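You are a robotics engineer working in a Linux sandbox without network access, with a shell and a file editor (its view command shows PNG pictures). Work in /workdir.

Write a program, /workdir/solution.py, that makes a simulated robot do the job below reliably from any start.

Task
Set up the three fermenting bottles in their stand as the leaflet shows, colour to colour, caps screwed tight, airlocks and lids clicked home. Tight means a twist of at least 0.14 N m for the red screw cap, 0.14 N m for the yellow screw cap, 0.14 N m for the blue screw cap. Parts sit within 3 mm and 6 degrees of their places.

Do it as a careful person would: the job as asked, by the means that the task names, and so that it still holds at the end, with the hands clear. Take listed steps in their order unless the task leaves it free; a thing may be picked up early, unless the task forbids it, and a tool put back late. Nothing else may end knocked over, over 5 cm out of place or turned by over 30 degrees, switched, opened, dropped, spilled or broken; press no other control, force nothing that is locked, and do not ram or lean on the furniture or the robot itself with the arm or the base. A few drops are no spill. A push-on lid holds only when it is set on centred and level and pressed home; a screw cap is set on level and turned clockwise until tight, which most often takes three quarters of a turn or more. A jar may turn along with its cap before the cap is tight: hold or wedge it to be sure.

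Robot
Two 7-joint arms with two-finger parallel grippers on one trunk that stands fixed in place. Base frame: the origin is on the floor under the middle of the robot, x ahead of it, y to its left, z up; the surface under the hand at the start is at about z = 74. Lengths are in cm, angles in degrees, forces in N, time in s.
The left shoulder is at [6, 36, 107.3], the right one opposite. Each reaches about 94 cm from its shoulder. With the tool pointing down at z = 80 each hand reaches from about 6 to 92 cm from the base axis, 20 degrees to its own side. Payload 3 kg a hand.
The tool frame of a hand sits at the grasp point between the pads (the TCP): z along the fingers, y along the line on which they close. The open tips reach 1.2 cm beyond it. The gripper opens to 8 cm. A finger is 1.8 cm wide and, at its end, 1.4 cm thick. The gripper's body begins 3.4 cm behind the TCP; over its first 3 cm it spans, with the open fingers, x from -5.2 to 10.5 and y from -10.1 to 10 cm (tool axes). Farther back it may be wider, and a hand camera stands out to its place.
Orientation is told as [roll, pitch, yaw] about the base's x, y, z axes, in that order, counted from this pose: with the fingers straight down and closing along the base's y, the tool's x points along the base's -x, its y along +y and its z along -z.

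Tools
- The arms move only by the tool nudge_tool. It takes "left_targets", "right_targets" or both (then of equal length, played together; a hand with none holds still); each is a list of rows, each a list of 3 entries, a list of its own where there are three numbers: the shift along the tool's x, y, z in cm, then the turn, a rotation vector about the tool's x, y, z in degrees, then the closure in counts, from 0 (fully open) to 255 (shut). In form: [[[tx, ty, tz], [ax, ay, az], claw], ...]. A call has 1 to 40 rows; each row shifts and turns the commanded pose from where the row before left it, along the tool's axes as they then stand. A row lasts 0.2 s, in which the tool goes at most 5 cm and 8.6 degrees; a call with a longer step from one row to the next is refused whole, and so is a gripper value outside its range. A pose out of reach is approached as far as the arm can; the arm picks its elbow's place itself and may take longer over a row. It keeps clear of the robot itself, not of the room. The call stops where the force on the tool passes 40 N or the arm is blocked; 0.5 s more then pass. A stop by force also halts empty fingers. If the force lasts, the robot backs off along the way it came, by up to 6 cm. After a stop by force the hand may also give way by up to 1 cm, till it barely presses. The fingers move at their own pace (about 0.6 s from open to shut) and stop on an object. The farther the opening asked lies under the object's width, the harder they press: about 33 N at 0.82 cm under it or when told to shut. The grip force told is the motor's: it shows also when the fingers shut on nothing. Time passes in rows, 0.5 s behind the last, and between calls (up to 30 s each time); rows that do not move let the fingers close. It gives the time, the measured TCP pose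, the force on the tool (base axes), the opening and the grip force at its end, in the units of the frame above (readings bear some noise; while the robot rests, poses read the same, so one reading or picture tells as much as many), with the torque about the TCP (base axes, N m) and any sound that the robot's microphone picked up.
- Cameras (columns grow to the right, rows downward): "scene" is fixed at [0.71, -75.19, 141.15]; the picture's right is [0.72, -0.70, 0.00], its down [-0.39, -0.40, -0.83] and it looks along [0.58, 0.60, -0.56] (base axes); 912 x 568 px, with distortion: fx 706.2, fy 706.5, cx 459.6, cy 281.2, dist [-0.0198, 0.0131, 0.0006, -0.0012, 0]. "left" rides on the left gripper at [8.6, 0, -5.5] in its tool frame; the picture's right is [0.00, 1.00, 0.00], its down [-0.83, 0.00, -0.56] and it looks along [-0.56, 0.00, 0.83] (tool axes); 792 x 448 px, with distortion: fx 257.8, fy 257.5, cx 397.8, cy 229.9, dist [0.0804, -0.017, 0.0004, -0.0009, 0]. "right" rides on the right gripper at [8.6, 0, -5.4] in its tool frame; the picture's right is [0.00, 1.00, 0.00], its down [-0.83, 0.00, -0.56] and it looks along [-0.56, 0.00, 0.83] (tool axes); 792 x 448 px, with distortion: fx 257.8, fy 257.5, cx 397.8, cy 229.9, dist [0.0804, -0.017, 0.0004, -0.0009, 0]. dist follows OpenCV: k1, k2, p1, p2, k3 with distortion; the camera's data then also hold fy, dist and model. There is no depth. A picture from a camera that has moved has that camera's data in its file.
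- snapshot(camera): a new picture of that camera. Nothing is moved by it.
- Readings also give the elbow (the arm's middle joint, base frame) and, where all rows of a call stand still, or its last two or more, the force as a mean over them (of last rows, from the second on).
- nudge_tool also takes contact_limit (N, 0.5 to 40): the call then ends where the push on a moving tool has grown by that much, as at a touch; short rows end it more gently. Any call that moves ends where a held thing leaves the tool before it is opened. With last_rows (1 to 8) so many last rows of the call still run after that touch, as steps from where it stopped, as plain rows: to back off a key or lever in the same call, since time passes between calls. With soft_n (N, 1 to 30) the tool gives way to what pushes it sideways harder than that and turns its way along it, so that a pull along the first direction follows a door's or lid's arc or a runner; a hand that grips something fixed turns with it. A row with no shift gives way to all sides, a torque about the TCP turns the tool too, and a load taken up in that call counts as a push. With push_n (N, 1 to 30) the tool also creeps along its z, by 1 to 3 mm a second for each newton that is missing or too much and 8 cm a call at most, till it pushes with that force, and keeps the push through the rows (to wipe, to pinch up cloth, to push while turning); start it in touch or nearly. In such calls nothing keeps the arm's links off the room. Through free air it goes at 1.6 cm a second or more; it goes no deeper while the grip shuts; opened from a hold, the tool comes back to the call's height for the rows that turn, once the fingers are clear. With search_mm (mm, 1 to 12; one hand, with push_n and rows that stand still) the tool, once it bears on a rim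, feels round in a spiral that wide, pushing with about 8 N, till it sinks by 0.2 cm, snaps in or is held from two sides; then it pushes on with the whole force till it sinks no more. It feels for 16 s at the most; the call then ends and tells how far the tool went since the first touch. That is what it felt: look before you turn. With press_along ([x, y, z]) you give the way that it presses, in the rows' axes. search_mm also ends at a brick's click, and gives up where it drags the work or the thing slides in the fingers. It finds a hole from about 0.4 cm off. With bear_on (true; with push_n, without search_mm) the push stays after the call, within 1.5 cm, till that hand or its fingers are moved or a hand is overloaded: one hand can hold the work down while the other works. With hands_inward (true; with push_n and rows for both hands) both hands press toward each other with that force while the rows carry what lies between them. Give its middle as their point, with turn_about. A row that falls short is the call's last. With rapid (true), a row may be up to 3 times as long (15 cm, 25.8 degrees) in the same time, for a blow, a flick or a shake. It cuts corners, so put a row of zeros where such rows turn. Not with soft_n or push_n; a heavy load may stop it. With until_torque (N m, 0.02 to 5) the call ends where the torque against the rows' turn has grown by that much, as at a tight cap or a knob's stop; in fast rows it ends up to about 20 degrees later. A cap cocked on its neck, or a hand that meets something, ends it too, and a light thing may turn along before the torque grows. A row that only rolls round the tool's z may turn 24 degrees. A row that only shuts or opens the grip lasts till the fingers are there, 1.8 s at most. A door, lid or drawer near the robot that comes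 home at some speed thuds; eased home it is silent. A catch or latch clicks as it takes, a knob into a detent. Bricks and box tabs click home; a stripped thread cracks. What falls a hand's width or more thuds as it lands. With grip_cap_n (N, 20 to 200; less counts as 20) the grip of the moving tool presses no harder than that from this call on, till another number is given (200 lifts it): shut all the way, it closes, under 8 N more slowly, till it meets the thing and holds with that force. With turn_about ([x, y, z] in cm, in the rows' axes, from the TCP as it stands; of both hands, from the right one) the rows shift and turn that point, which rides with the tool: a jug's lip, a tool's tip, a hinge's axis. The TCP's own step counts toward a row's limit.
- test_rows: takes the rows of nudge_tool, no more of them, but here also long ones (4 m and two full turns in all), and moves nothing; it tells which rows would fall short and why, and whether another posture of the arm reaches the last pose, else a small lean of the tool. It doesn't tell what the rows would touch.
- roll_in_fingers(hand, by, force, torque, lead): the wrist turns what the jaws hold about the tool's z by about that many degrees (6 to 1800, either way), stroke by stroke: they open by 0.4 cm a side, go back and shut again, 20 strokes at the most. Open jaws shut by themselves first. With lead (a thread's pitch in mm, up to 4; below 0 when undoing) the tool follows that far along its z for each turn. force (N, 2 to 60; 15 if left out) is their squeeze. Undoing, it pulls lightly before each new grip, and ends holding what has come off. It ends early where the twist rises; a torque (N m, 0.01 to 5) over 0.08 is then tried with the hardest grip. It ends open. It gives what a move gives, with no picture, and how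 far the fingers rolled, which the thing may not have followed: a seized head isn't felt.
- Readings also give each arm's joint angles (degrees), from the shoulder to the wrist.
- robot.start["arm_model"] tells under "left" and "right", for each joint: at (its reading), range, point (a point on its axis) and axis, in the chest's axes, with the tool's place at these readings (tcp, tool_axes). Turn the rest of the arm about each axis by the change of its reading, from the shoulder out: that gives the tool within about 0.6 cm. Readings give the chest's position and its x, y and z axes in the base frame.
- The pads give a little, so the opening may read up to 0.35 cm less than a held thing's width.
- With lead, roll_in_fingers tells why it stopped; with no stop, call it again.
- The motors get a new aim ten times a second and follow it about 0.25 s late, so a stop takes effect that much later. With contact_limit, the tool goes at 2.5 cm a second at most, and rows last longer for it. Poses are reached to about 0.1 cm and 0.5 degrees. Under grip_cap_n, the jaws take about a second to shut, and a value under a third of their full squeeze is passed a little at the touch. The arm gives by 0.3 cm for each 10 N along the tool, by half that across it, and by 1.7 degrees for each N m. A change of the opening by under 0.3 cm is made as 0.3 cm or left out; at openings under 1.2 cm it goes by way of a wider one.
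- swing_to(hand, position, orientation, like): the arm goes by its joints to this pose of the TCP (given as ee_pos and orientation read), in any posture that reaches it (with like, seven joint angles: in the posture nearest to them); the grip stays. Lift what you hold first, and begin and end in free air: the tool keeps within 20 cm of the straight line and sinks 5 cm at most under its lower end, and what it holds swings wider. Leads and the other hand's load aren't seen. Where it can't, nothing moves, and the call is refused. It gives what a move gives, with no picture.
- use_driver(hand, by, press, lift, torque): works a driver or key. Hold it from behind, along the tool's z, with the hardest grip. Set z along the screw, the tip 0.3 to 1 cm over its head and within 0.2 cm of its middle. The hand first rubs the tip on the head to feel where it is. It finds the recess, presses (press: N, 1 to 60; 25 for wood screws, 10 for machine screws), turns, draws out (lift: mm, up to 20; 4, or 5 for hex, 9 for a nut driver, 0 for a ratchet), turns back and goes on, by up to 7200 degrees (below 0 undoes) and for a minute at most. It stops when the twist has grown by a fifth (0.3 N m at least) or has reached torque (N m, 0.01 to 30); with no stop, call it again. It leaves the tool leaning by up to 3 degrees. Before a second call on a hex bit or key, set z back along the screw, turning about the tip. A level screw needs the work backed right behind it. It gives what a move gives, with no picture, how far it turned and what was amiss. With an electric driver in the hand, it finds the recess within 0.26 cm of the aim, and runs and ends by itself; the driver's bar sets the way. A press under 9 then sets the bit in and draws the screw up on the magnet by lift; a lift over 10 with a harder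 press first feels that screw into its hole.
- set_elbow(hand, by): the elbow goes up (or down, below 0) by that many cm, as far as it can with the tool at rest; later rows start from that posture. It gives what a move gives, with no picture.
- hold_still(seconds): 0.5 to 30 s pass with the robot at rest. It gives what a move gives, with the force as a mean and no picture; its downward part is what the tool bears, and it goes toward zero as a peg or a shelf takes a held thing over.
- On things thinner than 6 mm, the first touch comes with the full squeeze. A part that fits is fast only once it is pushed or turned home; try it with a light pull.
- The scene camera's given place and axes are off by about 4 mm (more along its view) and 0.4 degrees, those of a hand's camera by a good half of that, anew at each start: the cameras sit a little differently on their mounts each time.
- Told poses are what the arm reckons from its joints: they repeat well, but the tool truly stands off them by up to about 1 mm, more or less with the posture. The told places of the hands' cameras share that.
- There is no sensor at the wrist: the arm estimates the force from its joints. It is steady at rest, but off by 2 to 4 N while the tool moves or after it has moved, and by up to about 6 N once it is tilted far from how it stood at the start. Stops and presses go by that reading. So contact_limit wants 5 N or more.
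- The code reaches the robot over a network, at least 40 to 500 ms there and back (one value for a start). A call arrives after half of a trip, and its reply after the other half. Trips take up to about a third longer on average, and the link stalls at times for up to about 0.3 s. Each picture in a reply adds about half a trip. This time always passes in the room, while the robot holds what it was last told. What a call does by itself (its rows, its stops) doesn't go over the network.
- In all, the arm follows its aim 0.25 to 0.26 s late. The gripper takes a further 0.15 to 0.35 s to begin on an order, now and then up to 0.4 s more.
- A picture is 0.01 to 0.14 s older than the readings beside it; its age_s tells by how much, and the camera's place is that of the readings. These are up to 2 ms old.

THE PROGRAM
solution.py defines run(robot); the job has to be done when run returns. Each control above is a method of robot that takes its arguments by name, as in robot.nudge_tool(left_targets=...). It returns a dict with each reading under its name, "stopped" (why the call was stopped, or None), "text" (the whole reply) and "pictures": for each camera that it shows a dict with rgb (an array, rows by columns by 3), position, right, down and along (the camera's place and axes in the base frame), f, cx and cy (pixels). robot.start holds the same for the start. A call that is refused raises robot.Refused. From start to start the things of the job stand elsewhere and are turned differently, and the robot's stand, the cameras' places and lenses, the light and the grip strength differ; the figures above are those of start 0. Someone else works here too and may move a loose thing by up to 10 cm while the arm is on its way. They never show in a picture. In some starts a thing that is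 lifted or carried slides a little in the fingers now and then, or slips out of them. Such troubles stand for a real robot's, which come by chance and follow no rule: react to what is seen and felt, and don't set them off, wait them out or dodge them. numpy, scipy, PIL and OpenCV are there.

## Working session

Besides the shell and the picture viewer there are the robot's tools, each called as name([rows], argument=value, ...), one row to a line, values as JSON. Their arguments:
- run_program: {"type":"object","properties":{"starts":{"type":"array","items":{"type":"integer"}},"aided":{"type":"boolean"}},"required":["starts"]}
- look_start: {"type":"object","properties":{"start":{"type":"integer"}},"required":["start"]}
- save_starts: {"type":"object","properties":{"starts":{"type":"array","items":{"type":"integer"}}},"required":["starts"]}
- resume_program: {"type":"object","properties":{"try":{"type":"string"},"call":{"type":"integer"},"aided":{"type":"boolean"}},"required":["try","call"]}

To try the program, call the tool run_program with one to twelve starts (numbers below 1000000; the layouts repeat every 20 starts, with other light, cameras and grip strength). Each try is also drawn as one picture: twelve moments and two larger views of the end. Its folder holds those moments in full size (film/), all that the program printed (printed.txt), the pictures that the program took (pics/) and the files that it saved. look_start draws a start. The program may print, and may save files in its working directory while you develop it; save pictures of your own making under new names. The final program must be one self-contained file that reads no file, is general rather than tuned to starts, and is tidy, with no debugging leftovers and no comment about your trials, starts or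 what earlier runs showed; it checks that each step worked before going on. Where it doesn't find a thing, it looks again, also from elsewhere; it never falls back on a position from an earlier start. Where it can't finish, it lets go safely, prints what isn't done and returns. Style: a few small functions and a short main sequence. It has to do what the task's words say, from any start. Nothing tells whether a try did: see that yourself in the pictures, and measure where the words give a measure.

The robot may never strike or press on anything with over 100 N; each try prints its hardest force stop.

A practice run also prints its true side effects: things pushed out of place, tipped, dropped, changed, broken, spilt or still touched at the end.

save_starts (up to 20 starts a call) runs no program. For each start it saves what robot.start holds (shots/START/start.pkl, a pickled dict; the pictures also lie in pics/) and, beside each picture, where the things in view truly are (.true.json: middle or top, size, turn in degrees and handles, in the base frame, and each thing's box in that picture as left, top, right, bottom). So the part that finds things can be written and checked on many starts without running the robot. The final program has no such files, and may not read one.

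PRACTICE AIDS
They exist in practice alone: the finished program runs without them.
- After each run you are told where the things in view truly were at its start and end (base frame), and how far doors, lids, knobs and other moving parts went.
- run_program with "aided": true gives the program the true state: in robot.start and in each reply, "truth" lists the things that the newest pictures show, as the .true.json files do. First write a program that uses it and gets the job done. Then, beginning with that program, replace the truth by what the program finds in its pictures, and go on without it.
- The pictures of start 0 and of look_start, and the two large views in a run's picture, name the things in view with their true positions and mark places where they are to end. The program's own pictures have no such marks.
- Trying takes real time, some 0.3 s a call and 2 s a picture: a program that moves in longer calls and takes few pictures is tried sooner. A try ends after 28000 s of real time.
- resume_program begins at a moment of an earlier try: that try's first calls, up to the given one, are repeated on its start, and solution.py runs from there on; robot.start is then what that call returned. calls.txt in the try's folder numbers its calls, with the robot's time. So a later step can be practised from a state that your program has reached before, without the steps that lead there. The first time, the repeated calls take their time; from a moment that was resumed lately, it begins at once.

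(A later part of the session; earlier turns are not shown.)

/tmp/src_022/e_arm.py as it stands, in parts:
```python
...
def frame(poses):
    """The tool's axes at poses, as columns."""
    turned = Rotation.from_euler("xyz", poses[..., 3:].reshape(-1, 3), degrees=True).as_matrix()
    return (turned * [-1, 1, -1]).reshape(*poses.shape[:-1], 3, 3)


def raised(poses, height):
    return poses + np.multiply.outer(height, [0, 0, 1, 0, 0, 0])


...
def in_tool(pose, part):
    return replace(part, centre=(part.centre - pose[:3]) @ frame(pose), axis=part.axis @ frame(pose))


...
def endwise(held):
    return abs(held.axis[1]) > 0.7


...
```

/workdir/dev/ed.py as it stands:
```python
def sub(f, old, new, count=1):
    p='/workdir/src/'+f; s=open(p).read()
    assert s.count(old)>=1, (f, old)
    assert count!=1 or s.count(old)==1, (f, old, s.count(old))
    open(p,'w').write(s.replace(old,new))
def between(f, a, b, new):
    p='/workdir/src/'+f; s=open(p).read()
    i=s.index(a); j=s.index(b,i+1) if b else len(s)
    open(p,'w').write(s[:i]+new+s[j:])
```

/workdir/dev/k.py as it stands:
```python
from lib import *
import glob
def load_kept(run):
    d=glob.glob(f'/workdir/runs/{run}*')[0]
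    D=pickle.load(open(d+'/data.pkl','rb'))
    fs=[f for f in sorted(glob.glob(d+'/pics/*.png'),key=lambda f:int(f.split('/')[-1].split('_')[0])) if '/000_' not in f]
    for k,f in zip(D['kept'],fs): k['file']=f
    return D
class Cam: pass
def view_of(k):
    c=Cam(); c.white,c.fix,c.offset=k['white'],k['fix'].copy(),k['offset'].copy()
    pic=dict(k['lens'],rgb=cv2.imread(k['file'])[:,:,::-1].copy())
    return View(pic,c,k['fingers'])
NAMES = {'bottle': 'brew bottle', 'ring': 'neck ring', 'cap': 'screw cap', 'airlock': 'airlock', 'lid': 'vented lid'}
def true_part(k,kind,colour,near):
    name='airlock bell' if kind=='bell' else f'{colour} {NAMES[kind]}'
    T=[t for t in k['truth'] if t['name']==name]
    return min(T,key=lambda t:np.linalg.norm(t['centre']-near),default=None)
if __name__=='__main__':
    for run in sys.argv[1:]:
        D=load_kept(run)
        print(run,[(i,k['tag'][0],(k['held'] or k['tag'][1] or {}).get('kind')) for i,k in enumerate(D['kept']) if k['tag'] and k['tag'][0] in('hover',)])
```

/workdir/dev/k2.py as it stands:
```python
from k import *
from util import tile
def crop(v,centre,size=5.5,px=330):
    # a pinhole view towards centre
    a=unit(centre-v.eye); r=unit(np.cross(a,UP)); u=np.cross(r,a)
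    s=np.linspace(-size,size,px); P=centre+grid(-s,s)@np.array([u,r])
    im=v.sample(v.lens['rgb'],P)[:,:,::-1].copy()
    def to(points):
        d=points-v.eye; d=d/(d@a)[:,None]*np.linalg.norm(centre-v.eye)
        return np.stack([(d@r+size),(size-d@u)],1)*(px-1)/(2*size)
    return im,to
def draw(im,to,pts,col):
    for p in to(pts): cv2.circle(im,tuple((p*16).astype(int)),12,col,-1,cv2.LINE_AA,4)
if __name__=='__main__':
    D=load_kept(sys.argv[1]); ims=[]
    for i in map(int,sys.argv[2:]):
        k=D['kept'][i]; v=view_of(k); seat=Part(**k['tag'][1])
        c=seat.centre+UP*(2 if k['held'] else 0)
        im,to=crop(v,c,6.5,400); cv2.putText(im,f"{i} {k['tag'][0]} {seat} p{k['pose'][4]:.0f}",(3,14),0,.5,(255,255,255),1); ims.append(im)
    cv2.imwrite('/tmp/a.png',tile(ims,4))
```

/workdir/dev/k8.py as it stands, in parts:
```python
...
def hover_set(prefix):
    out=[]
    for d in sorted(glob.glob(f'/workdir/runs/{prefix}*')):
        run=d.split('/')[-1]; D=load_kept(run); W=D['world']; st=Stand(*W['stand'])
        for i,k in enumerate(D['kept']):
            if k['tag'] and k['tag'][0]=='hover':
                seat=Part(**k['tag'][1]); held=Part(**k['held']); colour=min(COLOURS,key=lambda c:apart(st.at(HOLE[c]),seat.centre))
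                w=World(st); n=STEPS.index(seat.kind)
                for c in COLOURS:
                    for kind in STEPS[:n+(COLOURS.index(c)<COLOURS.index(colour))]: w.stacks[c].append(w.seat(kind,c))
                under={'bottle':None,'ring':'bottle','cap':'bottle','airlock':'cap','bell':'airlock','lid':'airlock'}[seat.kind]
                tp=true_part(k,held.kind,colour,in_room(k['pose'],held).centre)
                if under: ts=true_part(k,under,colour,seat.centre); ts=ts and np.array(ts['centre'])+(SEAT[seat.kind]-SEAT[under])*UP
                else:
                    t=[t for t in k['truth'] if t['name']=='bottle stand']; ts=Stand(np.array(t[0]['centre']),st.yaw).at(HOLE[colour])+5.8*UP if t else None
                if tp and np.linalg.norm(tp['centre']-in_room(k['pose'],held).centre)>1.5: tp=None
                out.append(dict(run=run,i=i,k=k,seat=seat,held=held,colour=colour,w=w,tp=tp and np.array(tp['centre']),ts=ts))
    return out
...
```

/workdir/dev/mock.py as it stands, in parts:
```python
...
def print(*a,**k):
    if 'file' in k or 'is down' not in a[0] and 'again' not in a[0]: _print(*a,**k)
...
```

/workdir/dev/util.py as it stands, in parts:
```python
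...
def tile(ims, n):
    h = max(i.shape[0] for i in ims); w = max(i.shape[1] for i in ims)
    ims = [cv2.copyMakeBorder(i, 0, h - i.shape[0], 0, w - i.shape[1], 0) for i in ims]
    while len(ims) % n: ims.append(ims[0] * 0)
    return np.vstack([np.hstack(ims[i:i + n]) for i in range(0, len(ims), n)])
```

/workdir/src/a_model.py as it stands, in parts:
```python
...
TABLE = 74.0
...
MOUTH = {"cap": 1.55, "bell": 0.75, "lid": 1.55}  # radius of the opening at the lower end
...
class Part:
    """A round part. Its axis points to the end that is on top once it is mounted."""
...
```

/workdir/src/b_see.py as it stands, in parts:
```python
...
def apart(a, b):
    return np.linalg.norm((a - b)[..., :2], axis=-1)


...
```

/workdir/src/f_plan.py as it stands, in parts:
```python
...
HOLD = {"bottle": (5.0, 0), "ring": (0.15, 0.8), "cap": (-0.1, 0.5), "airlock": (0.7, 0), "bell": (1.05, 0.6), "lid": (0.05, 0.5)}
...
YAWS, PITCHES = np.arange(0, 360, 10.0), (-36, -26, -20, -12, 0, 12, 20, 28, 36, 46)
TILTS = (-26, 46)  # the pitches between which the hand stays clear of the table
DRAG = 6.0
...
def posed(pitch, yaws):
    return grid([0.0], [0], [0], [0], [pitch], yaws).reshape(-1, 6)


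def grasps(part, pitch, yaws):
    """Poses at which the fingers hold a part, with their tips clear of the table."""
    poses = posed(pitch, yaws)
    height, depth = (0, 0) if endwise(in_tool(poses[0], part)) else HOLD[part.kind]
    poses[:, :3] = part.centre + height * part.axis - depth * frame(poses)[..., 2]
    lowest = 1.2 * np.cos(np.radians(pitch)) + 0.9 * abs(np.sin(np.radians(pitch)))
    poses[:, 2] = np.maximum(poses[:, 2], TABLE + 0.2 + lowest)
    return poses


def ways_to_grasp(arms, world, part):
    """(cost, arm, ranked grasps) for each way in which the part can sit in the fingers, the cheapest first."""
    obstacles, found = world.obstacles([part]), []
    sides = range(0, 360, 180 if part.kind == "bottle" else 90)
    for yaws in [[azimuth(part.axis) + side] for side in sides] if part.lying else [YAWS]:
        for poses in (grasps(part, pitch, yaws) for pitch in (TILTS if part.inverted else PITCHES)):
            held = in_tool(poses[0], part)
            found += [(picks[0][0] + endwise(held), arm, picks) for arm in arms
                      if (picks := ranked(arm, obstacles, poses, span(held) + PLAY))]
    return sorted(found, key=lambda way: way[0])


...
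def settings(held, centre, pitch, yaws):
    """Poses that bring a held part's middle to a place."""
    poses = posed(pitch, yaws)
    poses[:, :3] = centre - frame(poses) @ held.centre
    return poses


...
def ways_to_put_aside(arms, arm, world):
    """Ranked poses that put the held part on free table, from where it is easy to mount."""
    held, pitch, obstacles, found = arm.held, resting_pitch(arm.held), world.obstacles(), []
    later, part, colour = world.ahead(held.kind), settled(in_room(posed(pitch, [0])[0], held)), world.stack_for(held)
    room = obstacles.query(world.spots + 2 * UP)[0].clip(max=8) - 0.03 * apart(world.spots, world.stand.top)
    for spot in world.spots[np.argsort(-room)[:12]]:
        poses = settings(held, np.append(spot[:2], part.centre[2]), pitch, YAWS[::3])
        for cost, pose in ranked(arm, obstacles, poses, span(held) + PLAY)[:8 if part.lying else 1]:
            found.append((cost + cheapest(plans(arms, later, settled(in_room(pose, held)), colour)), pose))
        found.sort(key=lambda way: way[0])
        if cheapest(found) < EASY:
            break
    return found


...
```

run_program(starts=[101,103,106], aided=true)

```text
start 101: the program crashed; ended at 170 s after 91 calls; force stops 0; side effects: none; picture: runs/026_start101/film.png
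truly, at the start (base frame, cm): bottle stand middle [57.0, 4.0, 75.5], turned -90.0 degrees; red brew bottle middle [67.6, 39.0, 80.3], turned 93.0 degrees; red neck ring middle [58.8, 36.4, 74.5], turned -86.0 degrees; airlock bell middle [49.7, -24.6, 75.5], turned 83.0 degrees; yellow brew bottle middle [60.3, 23.6, 80.3], turned -49.0 degrees; yellow neck ring middle [45.1, -9.0, 74.5], turned 142.0 degrees; airlock bell middle [57.5, -27.9, 75.5], turned -60.0 degrees; blue brew bottle middle [45.2, 27.1, 80.3], turned 1.0 degrees; blue neck ring middle [67.5, 9.5, 74.5], turned 158.0 degrees; airlock bell middle [41.3, -16.3, 75.5], turned 115.0 degrees; red screw cap middle [44.2, 42.2, 75.1], turned -133.0 degrees; red airlock middle [65.3, -14.5, 75.5], turned -95.0 degrees; red vented lid middle [45.5, -1.6, 75.0], turned -105.0 degrees; yellow screw cap middle [42.6, 6.8, 75.1], turned -36.0 degrees; yellow airlock middle [54.2, -16.4, 75.5], turned -119.0 degrees; yellow vented lid middle [47.8, -31.5, 75.0], turned 41.0 degrees
truly, at the end (base frame, cm): bottle stand middle [57.0, 4.0, 75.5], turned -90.0 degrees; red brew bottle middle [67.6, 39.0, 80.3], turned 93.0 degrees; red neck ring middle [58.8, 36.4, 74.5], turned -86.0 degrees; airlock bell middle [49.7, -24.6, 75.5], turned 83.0 degrees; yellow brew bottle middle [60.3, 23.6, 80.3], turned -49.0 degrees; yellow neck ring middle [45.1, -9.0, 74.5], turned 142.0 degrees; airlock bell middle [57.5, -27.9, 75.5], turned -60.0 degrees; blue brew bottle middle [45.2, 27.1, 80.3], turned 1.0 degrees; blue neck ring middle [67.5, 9.5, 74.5], turned 158.0 degrees; airlock bell middle [41.3, -16.3, 75.5], turned 115.0 degrees; red airlock middle [65.3, -14.5, 75.5], turned -95.0 degrees; red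 vented lid middle [45.5, -1.6, 75.0], turned -105.0 degrees; yellow screw cap middle [48.5, 19.6, 75.8], turned 4.0 degrees; yellow airlock middle [54.2, -16.4, 75.5], turned -119.0 degrees; yellow vented lid middle [47.8, -31.5, 75.0], turned 41.0 degrees; blue screw cap middle [41.9, 34.4, 75.1], turned 34.0 degrees
Traceback (most recent call last):
  File "solution.py", line 1432, in run
    world = survey(arms)
  File "solution.py", line 1520, in survey
    around(arms, world, replace(part, axis=-part.axis), 'lying')
    ~~~~~~^^^^^^^^^^^^^^^^^^^^^^^^^^^^^^^^^^^^^^^^^^^^^^^^^^^^^^
  File "solution.py", line 1504, in around
    if apart(arm.aim, part.centre) < 8:
       ~~~~~^^^^^^^^^^^^^^^^^^^^^^
  File "solution.py", line 267, in apart
    return np.linalg.norm((a - b)[..., :2], axis=-1)
                           ~~^~~
ValueError: operands could not be broadcast together with shapes (6,) (3,)

start 103: the program crashed; ended at 171 s after 90 calls; force stops 0; side effects: none; picture: runs/026_start103/film.png
truly, at the start (base frame, cm): bottle stand middle [61.3, -13.8, 75.5], turned -7.0 degrees; red brew bottle middle [77.4, 21.9, 80.3], turned 89.0 degrees; red neck ring middle [50.6, 37.3, 74.5], turned 46.0 degrees; airlock bell middle [69.1, -53.7, 75.5], turned -53.0 degrees; yellow brew bottle middle [67.2, 8.4, 80.3], turned 153.0 degrees; yellow neck ring middle [63.6, -3.0, 74.5], turned -119.0 degrees; airlock bell middle [66.5, -36.1, 75.5], turned 32.0 degrees; blue brew bottle middle [86.4, 29.0, 80.3], turned 136.0 degrees; blue neck ring middle [56.0, -0.1, 74.5], turned -138.0 degrees; airlock bell middle [64.4, -24.5, 75.5], turned -112.0 degrees; red screw cap middle [62.2, 29.7, 75.1], turned 173.0 degrees; red airlock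 middle [82.0, -51.7, 75.5], turned 137.0 degrees; red vented lid middle [47.6, -41.7, 75.0], turned -126.0 degrees; yellow screw cap middle [48.7, 29.7, 75.1], turned 49.0 degrees; yellow airlock middle [57.8, -40.3, 75.5], turned 162.0 degrees; yellow vented lid middle [60.1, -49.6, 75.0], turned 174.0 degrees
truly, at the end (base frame, cm): bottle stand middle [61.3, -13.8, 75.5], turned -7.0 degrees; red brew bottle middle [77.4, 21.9, 80.3], turned 89.0 degrees; red neck ring middle [50.6, 37.3, 74.5], turned 46.0 degrees; airlock bell middle [69.1, -53.7, 75.5], turned -53.0 degrees; yellow brew bottle middle [67.2, 8.4, 80.3], turned 153.0 degrees; yellow neck ring middle [63.6, -3.0, 74.5], turned -119.0 degrees; airlock bell middle [66.5, -36.1, 75.5], turned 32.0 degrees; blue brew bottle middle [86.4, 29.0, 80.3], turned 136.0 degrees; blue neck ring middle [56.0, -0.1, 74.5], turned -138.0 degrees; airlock bell middle [64.4, -24.5, 75.5], turned -112.0 degrees; red screw cap middle [62.2, 29.7, 75.1], turned 173.0 degrees; red airlock middle [82.0, -51.7, 75.5], turned 137.0 degrees; red vented lid middle [47.6, -41.7, 75.0], turned -126.0 degrees; yellow screw cap middle [51.0, 12.1, 75.1], turned -120.0 degrees; yellow airlock middle [57.8, -40.3, 75.5], turned 162.0 degrees; yellow vented lid middle [60.1, -49.6, 75.0], turned 174.0 degrees
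Traceback (most recent call last):
  File "solution.py", line 1432, in run
    world = survey(arms)
  File "solution.py", line 1520, in survey
    around(arms, world, replace(part, axis=-part.axis), 'lying')
    ~~~~~~^^^^^^^^^^^^^^^^^^^^^^^^^^^^^^^^^^^^^^^^^^^^^^^^^^^^^^
  File "solution.py", line 1504, in around
    if apart(arm.aim, part.centre) < 8:
       ~~~~~^^^^^^^^^^^^^^^^^^^^^^
  File "solution.py", line 267, in apart
    return np.linalg.norm((a - b)[..., :2], axis=-1)
                           ~~^~~
ValueError: operands could not be broadcast together with shapes (6,) (3,)

start 106: the program crashed; ended at 163 s after 91 calls; force stops 0; side effects: none; picture: runs/026_start106/film.png
truly, at the start (base frame, cm): bottle stand middle [59.2, 4.4, 75.5], turned 3.0 degrees; red brew bottle middle [71.0, 22.5, 80.3], turned -128.0 degrees; red neck ring middle [59.7, 29.2, 74.5], turned 59.0 degrees; airlock bell middle [69.1, -12.6, 75.5], turned 30.0 degrees; yellow brew bottle middle [55.6, 37.6, 80.3], turned 22.0 degrees; yellow neck ring middle [43.3, -11.1, 74.5], turned 38.0 degrees; airlock bell middle [65.7, -32.3, 75.5], turned 170.0 degrees; blue brew bottle middle [48.8, 28.3, 80.3], turned -104.0 degrees; blue neck ring middle [74.3, 35.1, 74.5], turned 74.0 degrees; airlock bell middle [63.8, -5.1, 75.5], turned -139.0 degrees; red screw cap middle [45.9, 21.0, 75.1], turned -119.0 degrees; red airlock middle [79.2, -51.5, 75.5], turned -170.0 degrees; red vented lid middle [52.2, -17.0, 75.0], turned -10.0 degrees; yellow screw cap middle [51.8, 14.4, 75.1], turned 5.0 degrees; yellow airlock middle [70.1, -6.4, 75.5], turned -36.0 degrees; yellow vented lid middle [63.4, -54.5, 75.0], turned -120.0 degrees
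truly, at the end (base frame, cm): 
Traceback (most recent call last):
  File "solution.py", line 1432, in run
    world = survey(arms)
  File "solution.py", line 1520, in survey
    around(arms, world, replace(part, axis=-part.axis), 'lying')
    ~~~~~~^^^^^^^^^^^^^^^^^^^^^^^^^^^^^^^^^^^^^^^^^^^^^^^^^^^^^^
  File "solution.py", line 1504, in around
    if apart(arm.aim, part.centre) < 8:
       ~~~~~^^^^^^^^^^^^^^^^^^^^^^
  File "solution.py", line 267, in apart
    return np.linalg.norm((a - b)[..., :2], axis=-1)
                           ~~^~~
ValueError: operands could not be broadcast together with shapes (6,) (3,)
```

```bash
cd /workdir && for r in 101 103 106; do sed -n '/SHIFT/,$p' runs/026_start$r/log.txt | sed -E 's/ +/ /g; s/J \[[^]]*\]//; s/stopped in row.*(true-est)/ STOP \1/' | cut -c1-220; echo; done
```

```text
SHIFT yellow cap [42.58 6.94 75.15] right [ 42.35 7.22 75.68 0. 46. 130. ] 1.7146873947521564
 #73 123.3 r [ 32.07 -63.99 110.02 0. -0.1 0. ] miss [0. 0.01 0. ] F [0.3 0.7 0.5] w 4.89  
 #76 137.7 r [ 42.21 7.18 98.77 0.5 45.8 130.2 ] miss [-0.14 -0.04 -0.23] F [-0.2 -1.7 0.9] w 4.89  
 #77 141.4 r [ 42.46 7.16 81.72 0.1 46.3 130.2 ] miss [ 0.11 -0.06 0.04] F [ 0. -1.2 1.2] w 4.89  
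 picture 22
FIT yellow cap moved [ 0.1 -0.1 -0. ] score 1.84 axis [-0. -0. -1.] [-0. -0. 1.] true-est [-0.08 -0.04 -0.05] tilt 0 yaw -36.0
MOUTH 0.07
 #79 142.8 r [ 42.52 7.07 80.7 0.1 46.3 130.2 ] miss [ 0.07 -0.05 0.02] F [-0.3 -1.1 1.7] w 4.89  
 #80 146.1 r [ 42.54 7.08 75.64 0.1 46.3 130.2 ] miss [ 0.09 -0.04 -0.04] F [-0.1 0. 1.2] w 4.89 c  
 #81 148.1 r [ 42.53 7.1 75.64 -0.4 46.1 129.9 ] miss [ 0.08 -0.02 -0.04] F [-0.2 0.1 1.7] w 3.55  
PICKED yellow cap true-est [-0.02 0.02 0.05] tilt 0 yaw -36.0 
 #82 150.0 r [ 42.53 7.05 81.59 -0.3 46.1 129.9 ] miss [ 0.08 -0.07 -0.09] F [-0.2 -1.1 -1.4] w 3.55  true-est [-0.02 0.07 -0. ] tilt 0 yaw -36.0
 #85 154.8 r [ 42.6 7.01 98.96 -0.3 46. 129.9 ] miss [ 0.13 -0.09 -0.04] F [ 1. -0.8 -0.6] w 3.55  true-est [0.01 0.11 0.03] tilt 0 yaw -36.0
 #86 157.7 r [ 48.06 19.66 98.9 0.2 -26.3 89.8 ] miss [ 0.06 0.03 -0.1 ] F [-0.2 -0.8 -2.4] w 3.55  true-est [0.04 0.07 0.03] tilt 72 yaw -51.0
 #87 161.7 r [ 48.04 19.51 80.74 0.1 -26.2 90. ] miss [ 0.04 -0.12 -0.04] F [-0.6 0.2 -0.3] w 3.55  true-est [ 0.06 0.02 -0.01] tilt 72 yaw -51.0
 #88 165.0 r [ 48.01 19.58 76.45 0.2 -26.1 90. ] miss [ 0.01 -0.05 0.47] F [-1.7 0.4 0. ] w 3.55 c   STOP true-est [-0.01 0.05 0.08] tilt 72 yaw -51.0
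 #89 166.3 r [ 47.99 19.59 76.45 0.2 -26.1 90. ] miss [-0.01 -0.04 0.47] F [-1.4 0.4 0.2] w 3.55 c   STOP true-est [0.01 0.04 0.08] tilt 72 yaw -51.0
 #90 167.6 r [ 47.99 19.59 76.45 0.2 -26.1 90. ] miss [-0.01 -0.04 0. ] F [-1.4 0.6 -0.2] w 4.85  
 #91 169.5 r [ 48.01 19.64 82.43 0.2 -26.1 90. ] miss [ 0.01 0.01 -0.02] F [-1.3 0.2 -2.4] w 4.85  
END 169.5 cpu 22.660715449

SHIFT yellow cap [48.69 29.78 75.15] left [ 48.86 29.92 75.7 0. -26. -140. ] 1.7113243204237492
 #73 126.8 l [ 31.98 63.99 109.97 0.2 0. 0. ] miss [0.01 0. 0. ] F [-2. 1.9 1.6] w 4.9  
 #75 134.3 l [ 48.86 29.9 99.13 0.3 -26.2 -140.2 ] miss [ 0.01 -0.02 0.13] F [0.1 1.2 1.6] w 4.9  
 #76 138.0 l [ 48.85 29.82 81.74 0.4 -26.2 -140.1 ] miss [-0. -0.1 0.04] F [1.6 0. 3. ] w 4.9  
 picture 22
FIT yellow cap moved [-0.1 -0.1 -0. ] score 1.84 axis [-0. -0. -1.] [ 0. -0. 1.] true-est [ 0.11 0.02 -0.05] tilt 0 yaw 49.0
MOUTH 0.23
 #78 139.3 l [ 48.76 29.77 80.76 0.4 -26.2 -140.1 ] miss [ 0.01 -0.05 0.06] F [1.4 0.1 1.4] w 4.9  
 #79 142.6 l [ 48.83 29.74 75.63 -0.2 -26.1 -139.9 ] miss [ 0.08 -0.08 -0.07] F [-0.5 1.7 2.1] w 4.9 c  
 #80 144.4 l [ 48.83 29.73 75.65 -0.2 -26. -139.9 ] miss [ 0.08 -0.09 -0.05] F [-0.5 1.6 2.1] w 3.57  
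PICKED yellow cap true-est [0.03 0.11 0.05] tilt 0 yaw 49.0 
 #81 146.3 l [ 48.76 29.79 81.69 -0.2 -26. -139.8 ] miss [ 0.01 -0.03 -0.01] F [0.5 1.8 0.8] w 3.57  true-est [0. 0.05 0.01] tilt 0 yaw 49.0
 #84 156.3 l [ 40.07 29.79 98.96 -0.2 -26. -139.9 ] miss [ 0.07 -0.02 -0.04] F [0.9 1.1 1.8] w 3.57  true-est [-0.01 0.15 -0.06] tilt 0 yaw 49.0
 #85 159.2 l [ 39.98 15.53 99.02 -0.3 46.2 -90.6 ] miss [-0.02 -0.06 0.02] F [0.5 2.3 1.9] w 3.57  true-est [0.01 0.06 0.04] tilt 72 yaw 117.0
 #86 163.7 l [ 51.99 15.62 80.78 0. 45.8 -89.9 ] miss [-0.01 0.03 0.07] F [0.2 1.9 1.1] w 3.57  true-est [ 0.01 -0.03 0.08] tilt 72 yaw 118.0
 #87 167.1 l [ 52.06 15.59 76.4 0. 45.8 -89.9 ] miss [0.06 0. 0.49] F [0.5 1.6 4.2] w 3.57 c   STOP true-est [-0.06 0. 0.06] tilt 72 yaw 118.0
 #88 168.2 l [ 52.03 15.59 76.4 0. 45.8 -89.9 ] miss [0.03 0. 0.49] F [0.1 1.6 3.8] w 3.57 c   STOP true-est [-0.03 0. 0.06] tilt 72 yaw 118.0
 #89 169.3 l [ 52.04 15.59 76.4 0. 45.8 -89.9 ] miss [0.04 0. 0. ] F [0.3 1.6 3.4] w 4.88  
 #90 171.2 l [ 51.96 15.62 82.41 0. 45.8 -89.9 ] miss [-0.04 0.03 0.01] F [-1.5 3.5 -0.6] w 4.88  
END 171.2 cpu 29.165651079

SHIFT yellow cap [51.79 14.42 75.15] left [ 52. 14.49 75.7 0. -26. -160. ] 1.619753516279911
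 #73 118.0 l [ 31.97 63.9 109.89 -0.1 -0.2 0.1 ] miss [-0.1 0.05 -0.03] F [-0.3 -0.7 -1.3] w 4.9  
 #76 128.6 l [ 51.79 14.47 98.99 0.1 -26.2 -160.3 ] miss [-0.21 -0.02 -0.01] F [-0.8 -0.2 -1.3] w 4.9  
 #77 132.2 l [ 52.05 14.61 81.68 -0.2 -25.9 -159.6 ] miss [ 0.05 0.12 -0.02] F [-0.6 -0.3 0.6] w 4.9  
 picture 22
FIT yellow cap moved [-0.03 -0.09 -0. ] score 1.75 axis [-0. -0. -1.] [-0. -0. 1.] true-est [ 0.04 0.07 -0.05] tilt 0 yaw 5.0
MOUTH 0.17
 #79 133.3 l [ 51.98 14.48 80.67 -0.3 -25.8 -159.6 ] miss [ 0.01 0.08 -0.03] F [-0.4 -1.4 -0.3] w 4.9  
 #80 136.4 l [ 52. 14.47 75.62 -0.2 -25.8 -159.6 ] miss [ 0.03 0.07 -0.08] F [-0.1 -1.4 -0.5] w 4.9 c  
 #81 137.6 l [ 51.99 14.48 75.63 -0.2 -25.8 -159.7 ] miss [ 0.02 0.08 -0.07] F [-0.1 -1.3 -0.4] w 3.53  
PICKED yellow cap true-est [0.06 0.01 0.05] tilt 0 yaw 6.0 
 #82 139.4 l [ 51.98 14.49 81.67 -0.2 -25.8 -159.7 ] miss [ 0.01 0.09 -0.03] F [-0.3 -1.2 -0.7] w 3.55  true-est [ 0.07 -0. 0.01] tilt 0 yaw 5.0
 #85 149.0 l [ 52.07 14.56 98.91 0.1 -26.1 -160.2 ] miss [ 0.1 0.13 -0.09] F [ 0.4 -0.2 0.1] w 3.55  true-est [0.09 0.03 0.07] tilt 0 yaw 5.0
 #86 151.8 l [ 51.96 -8.21 99.07 0.3 46. -119.7 ] miss [0.15 0.11 0.07] F [-1.1 -1.1 2.7] w 3.55  true-est [-0.05 -0.01 0.04] tilt 72 yaw 20.0
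 #87 155.6 l [ 51.91 -8.27 80.74 0.1 45.9 -120. ] miss [ 0.1 0.05 -0.02] F [-1.4 -1.4 1.8] w 3.55  true-est [-0.1 -0.05 -0.03] tilt 72 yaw 20.0
 #88 158.8 l [ 51.9 -8.33 76.44 0.1 45.8 -120. ] miss [ 0.09 -0.01 0.48] F [-1.8 -0.9 1.8] w 3.55 c   STOP true-est [-0.09 0.01 0.07] tilt 71 yaw 20.0
 #89 159.8 l [ 51.91 -8.32 76.44 0.1 45.8 -120. ] miss [0.1 0. 0.48] F [-0.8 -1.2 1. ] w 3.55 c   STOP true-est [-0.1 0. 0.07] tilt 72 yaw 20.0
 #90 161.0 l [ 51.91 -8.32 76.44 0.1 45.8 -120. ] miss [0.1 0. 0. ] F [-0.8 -1.2 1.1] w 4.84  
 #91 162.8 l [ 51.99 -8.24 82.4 0.1 45.8 -120. ] miss [ 0.18 0.08 -0.04] F [-0.6 -1.6 2.5] w 4.84  
END 162.8 cpu 25.759408028
```

```bash
cd /workdir/dev && python - <<'E'
from ed import *
sub('f_plan.py','TILTS = (-26, 46)  # the pitches between which the hand stays clear of the table','TILTS = (-32, 54)  # the steepest pitches near the table, from one to the other of which a part is turned over')
between('f_plan.py','def grasps','def ways_to_grasp','''def off_the_table(poses):
    """Poses of one pitch, raised as far as the finger tips need it or, at the steepest pitches, the hand's body."""
    pitch = poses[0, 4]
    lowest = 2.3 if pitch in TILTS else 0.2 + 1.2 * np.cos(np.radians(pitch)) + 0.9 * abs(np.sin(np.radians(pitch)))
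    return raised(poses, np.maximum(TABLE + lowest - poses[:, 2], 0))


def grasps(part, pitch, yaws):
    """Poses at which the fingers hold a part."""
    poses = posed(pitch, yaws)
    height, depth = (0, 0) if endwise(in_tool(poses[0], part)) or part.inverted else HOLD[part.kind]
    poses[:, :3] = part.centre + height * part.axis - depth * frame(poses)[..., 2]
    return off_the_table(poses)


''')
sub('f_plan.py','poses = settings(held, np.append(spot[:2], part.centre[2]), pitch, YAWS[::3])','poses = off_the_table(settings(held, np.append(spot[:2], part.centre[2]), pitch, YAWS[::3]))')
E
sed -i 's/apart(arm.aim, part.centre)/apart(arm.aim[:3], part.centre)/' x5.py; cd .. && python dev/build.py dev/x5.py
```

```text
1535 lines
```

run_program(starts=[101,103,106], aided=true)

```text
start 101: the program ran to its end; ended at 3244 s after 1778 calls; force stops 0; side effects: none; picture: runs/027_start101/film.png
truly, at the start (base frame, cm): bottle stand middle [57.0, 4.0, 75.5], turned -90.0 degrees; red brew bottle middle [67.6, 39.0, 80.3], turned 93.0 degrees; red neck ring middle [58.8, 36.4, 74.5], turned -86.0 degrees; airlock bell middle [49.7, -24.6, 75.5], turned 83.0 degrees; yellow brew bottle middle [60.3, 23.6, 80.3], turned -49.0 degrees; yellow neck ring middle [45.1, -9.0, 74.5], turned 142.0 degrees; airlock bell middle [57.5, -27.9, 75.5], turned -60.0 degrees; blue brew bottle middle [45.2, 27.1, 80.3], turned 1.0 degrees; blue neck ring middle [67.5, 9.5, 74.5], turned 158.0 degrees; airlock bell middle [41.3, -16.3, 75.5], turned 115.0 degrees; red screw cap middle [44.2, 42.2, 75.1], turned -133.0 degrees; red airlock middle [65.3, -14.5, 75.5], turned -95.0 degrees; red vented lid middle [45.5, -1.6, 75.0], turned -105.0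 degrees; yellow screw cap middle [42.6, 6.8, 75.1], turned -36.0 degrees; yellow airlock middle [54.2, -16.4, 75.5], turned -119.0 degrees; yellow vented lid middle [47.8, -31.5, 75.0], turned 41.0 degrees
truly, at the end (base frame, cm): 
(setting up) no hand could grasp the yellow cap
(set up)
the yellow cap is down, with a twist of 0.19 N m
the red cap is down, with a twist of 0.16 N m
the blue cap is down, with a twist of 0.21 N m
the white bell is not to be seen; looking again
the white bell is not to be seen; looking again
the white bell is not to be seen; looking again
the white bell is not to be seen; looking again
the white bell is not to be seen; looking again
the white bell is not where it was; looking again
the yellow lid does not go in; looking again
the yellow lid does not rest as it seemed to; looking again
something is in the way of the yellow lid; looking again
the yellow lid does not rest as it seemed to; looking again
the yellow lid does not rest as it seemed to; looking again
the yellow lid does not rest as it seemed to; looking again
the red lid does not rest as it seemed to; looking again
the red lid does not rest as it seemed to; looking again
the red lid does not rest as it seemed to; looking again
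the red lid does not rest as it seemed to; looking again
the red lid does not rest as it seemed to; looking again
the red lid does not rest as it seemed to; looking again
not done: the blue bottle from its bell on
not done: the yellow bottle from its lid on
not done: the red bottle from its lid on

start 103: the program ran to its end; ended at 2630 s after 1323 calls; force stops 0; side effects: none; picture: runs/027_start103/film.png
truly, at the start (base frame, cm): bottle stand middle [61.3, -13.8, 75.5], turned -7.0 degrees; red brew bottle middle [77.4, 21.9, 80.3], turned 89.0 degrees; red neck ring middle [50.6, 37.3, 74.5], turned 46.0 degrees; airlock bell middle [69.1, -53.7, 75.5], turned -53.0 degrees; yellow brew bottle middle [67.2, 8.4, 80.3], turned 153.0 degrees; yellow neck ring middle [63.6, -3.0, 74.5], turned -119.0 degrees; airlock bell middle [66.5, -36.1, 75.5], turned 32.0 degrees; blue brew bottle middle [86.4, 29.0, 80.3], turned 136.0 degrees; blue neck ring middle [56.0, -0.1, 74.5], turned -138.0 degrees; airlock bell middle [64.4, -24.5, 75.5], turned -112.0 degrees; red screw cap middle [62.2, 29.7, 75.1], turned 173.0 degrees; red airlock middle [82.0, -51.7, 75.5], turned 137.0 degrees; red vented lid middle [47.6, -41.7, 75.0], turned -126.0 degrees; yellow screw cap middle [48.7, 29.7, 75.1], turned 49.0 degrees; yellow airlock middle [57.8, -40.3, 75.5], turned 162.0 degrees; yellow vented lid middle [60.1, -49.6, 75.0], turned 174.0 degrees
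truly, at the end (base frame, cm): bottle stand middle [61.3, -13.8, 75.5], turned -7.0 degrees; red brew bottle middle [53.3, -13.0, 81.3], turned -179.0 degrees; red neck ring middle [53.4, -13.1, 85.2], turned -22.0 degrees; yellow brew bottle middle [61.3, -13.8, 81.3], turned 133.0 degrees; yellow neck ring middle [61.3, -13.9, 85.2], turned -89.0 degrees; airlock bell middle [64.4, 20.3, 74.9], turned -90.0 degrees; blue brew bottle middle [69.2, -14.7, 81.3], turned 117.0 degrees; blue neck ring middle [69.2, -14.8, 85.2], turned -148.0 degrees; airlock bell middle [50.6, -50.4, 74.9], turned -142.0 degrees; red screw cap middle [53.3, -13.0, 87.4], turned -162.0 degrees; red airlock middle [53.3, -13.0, 89.8], turned 98.0 degrees; red vented lid middle [53.3, -13.0, 92.6], turned 67.0 degrees; yellow screw cap middle [64.1, 0.3, 75.9], turned -30.0 degrees; yellow airlock middle [57.8, -40.3, 75.5], turned 162.0 degrees; yellow vented lid middle [64.3, -48.1, 75.8], turned 149.0 degrees; blue screw cap middle [83.5, 38.4, 75.1], turned 171.0 degrees
(setting up) no hand could grasp the yellow cap
(setting up) no hand could grasp the white bell
(set up)
the yellow cap does not rest as it seemed to; looking again
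the yellow cap does not rest as it seemed to; looking again
the yellow cap does not rest as it seemed to; looking again
the yellow cap does not rest as it seemed to; looking again
the yellow cap does not rest as it seemed to; looking again
the yellow cap does not rest as it seemed to; looking again
the red cap is down, with a twist of 0.29 N m
the blue cap does not rest as it seemed to; looking again
the blue cap does not rest as it seemed to; looking again
the blue cap does not rest as it seemed to; looking again
the blue cap does not rest as it seemed to; looking again
the blue cap does not rest as it seemed to; looking again
the blue cap does not rest as it seemed to; looking again
the red lid does not rest as it seemed to; looking again
not done: the yellow bottle from its cap on
not done: the blue bottle from its cap on

start 106: the program ran to its end; ended at 2409 s after 1399 calls; force stops 0; side effects: none; picture: runs/027_start106/film.png
truly, at the start (base frame, cm): bottle stand middle [59.2, 4.4, 75.5], turned 3.0 degrees; red brew bottle middle [71.0, 22.5, 80.3], turned -128.0 degrees; red neck ring middle [59.7, 29.2, 74.5], turned 59.0 degrees; airlock bell middle [69.1, -12.6, 75.5], turned 30.0 degrees; yellow brew bottle middle [55.6, 37.6, 80.3], turned 22.0 degrees; yellow neck ring middle [43.3, -11.1, 74.5], turned 38.0 degrees; airlock bell middle [65.7, -32.3, 75.5], turned 170.0 degrees; blue brew bottle middle [48.8, 28.3, 80.3], turned -104.0 degrees; blue neck ring middle [74.3, 35.1, 74.5], turned 74.0 degrees; airlock bell middle [63.8, -5.1, 75.5], turned -139.0 degrees; red screw cap middle [45.9, 21.0, 75.1], turned -119.0 degrees; red airlock middle [79.2, -51.5, 75.5], turned -170.0 degrees; red vented lid middle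 [52.2, -17.0, 75.0], turned -10.0 degrees; yellow screw cap middle [51.8, 14.4, 75.1], turned 5.0 degrees; yellow airlock middle [70.1, -6.4, 75.5], turned -36.0 degrees; yellow vented lid middle [63.4, -54.5, 75.0], turned -120.0 degrees
truly, at the end (base frame, cm): bottle stand middle [59.3, 4.4, 75.5], turned 3.0 degrees; red brew bottle middle [51.3, 4.1, 81.3], turned -16.0 degrees; red neck ring middle [51.4, 4.1, 85.2], turned 130.0 degrees; yellow brew bottle middle [59.2, 4.3, 81.3], turned 16.0 degrees; yellow neck ring middle [59.2, 4.3, 85.2], turned 134.0 degrees; airlock bell middle [59.2, 4.4, 91.6], turned -122.0 degrees; blue brew bottle middle [67.3, 4.8, 81.3], turned -51.0 degrees; blue neck ring middle [67.3, 4.7, 85.2], turned 159.0 degrees; airlock bell middle [60.2, -8.2, 75.5], turned 15.0 degrees; red screw cap middle [51.3, 4.1, 87.4], turned 83.0 degrees; red airlock middle [51.3, 4.1, 89.8], turned -90.0 degrees; red vented lid middle [51.3, 4.1, 92.6], turned 75.0 degrees; yellow screw cap middle [59.2, 4.3, 87.4], turned 170.0 degrees; yellow airlock middle [59.2, 4.3, 89.8], turned -90.0 degrees; yellow vented lid middle [59.2, 4.3, 92.6], turned -60.0 degrees; blue screw cap middle [67.3, 4.8, 87.4], turned 151.0 degrees
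(setting up) no hand could grasp the yellow cap
(setting up) the fingers missed the red lid
(set up)
the yellow cap is down, with a twist of 0.18 N m
the red cap is down, with a twist of 0.21 N m
the blue cap is down, with a twist of 0.22 N m
the white bell is not where it was; looking again
the white bell is not where it was; looking again
the white bell is not to be seen; looking again
the white bell is not to be seen; looking again
the white bell is not to be seen; looking again
the white bell is not to be seen; looking again
the white bell is not to be seen; looking again
the white bell is not to be seen; looking again
not done: the blue bottle from its bell on
```

```bash
cd /workdir/dev && export OMP_NUM_THREADS=1 && cat > n5.py <<'E'
from k2 import *
def fallen_set(prefix='027'):
    out=[]
    for d in sorted(glob.glob(f'/workdir/runs/{prefix}*')):
        run=d.split('/')[-1]; D=load_kept(run)
        for i,k in enumerate(D['kept']):
            if k['tag'] and k['tag'][0] in('lying','inverted','loose') and k['tag'][1]['kind'] in MOUTH:
                p=Part(**k['tag'][1]); t=true_part(k,p.kind,p.colour,p.centre)
                if t and apart(np.array(t['centre']),p.centre)>4: t=None
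                out.append(dict(run=run,i=i,k=k,tag=k['tag'][0],p=p,t=t))
    return out
if __name__=='__main__':
    S=[s for s in fallen_set() if s['p'].kind==sys.argv[1]]; ims=[]
    for s in S[:int(sys.argv[2])]:
        v=view_of(s['k']); im,to=crop(v,s['p'].centre,3.6,220); t=s['t']
        cv2.putText(im,f"{s['run'][-3:]}/{s['i']} {s['tag'][:3]} t{t['tilt'] if t else '?'} p{s['k']['pose'][4]:.0f}",(3,14),0,.45,(255,255,255),1); ims.append(im)
    print(len(S)); cv2.imwrite(f'/tmp/{sys.argv[1]}.png',tile(ims,8))
E
for k in cap lid bell; do python n5.py $k 48; done
```

```text
42
49
34
```

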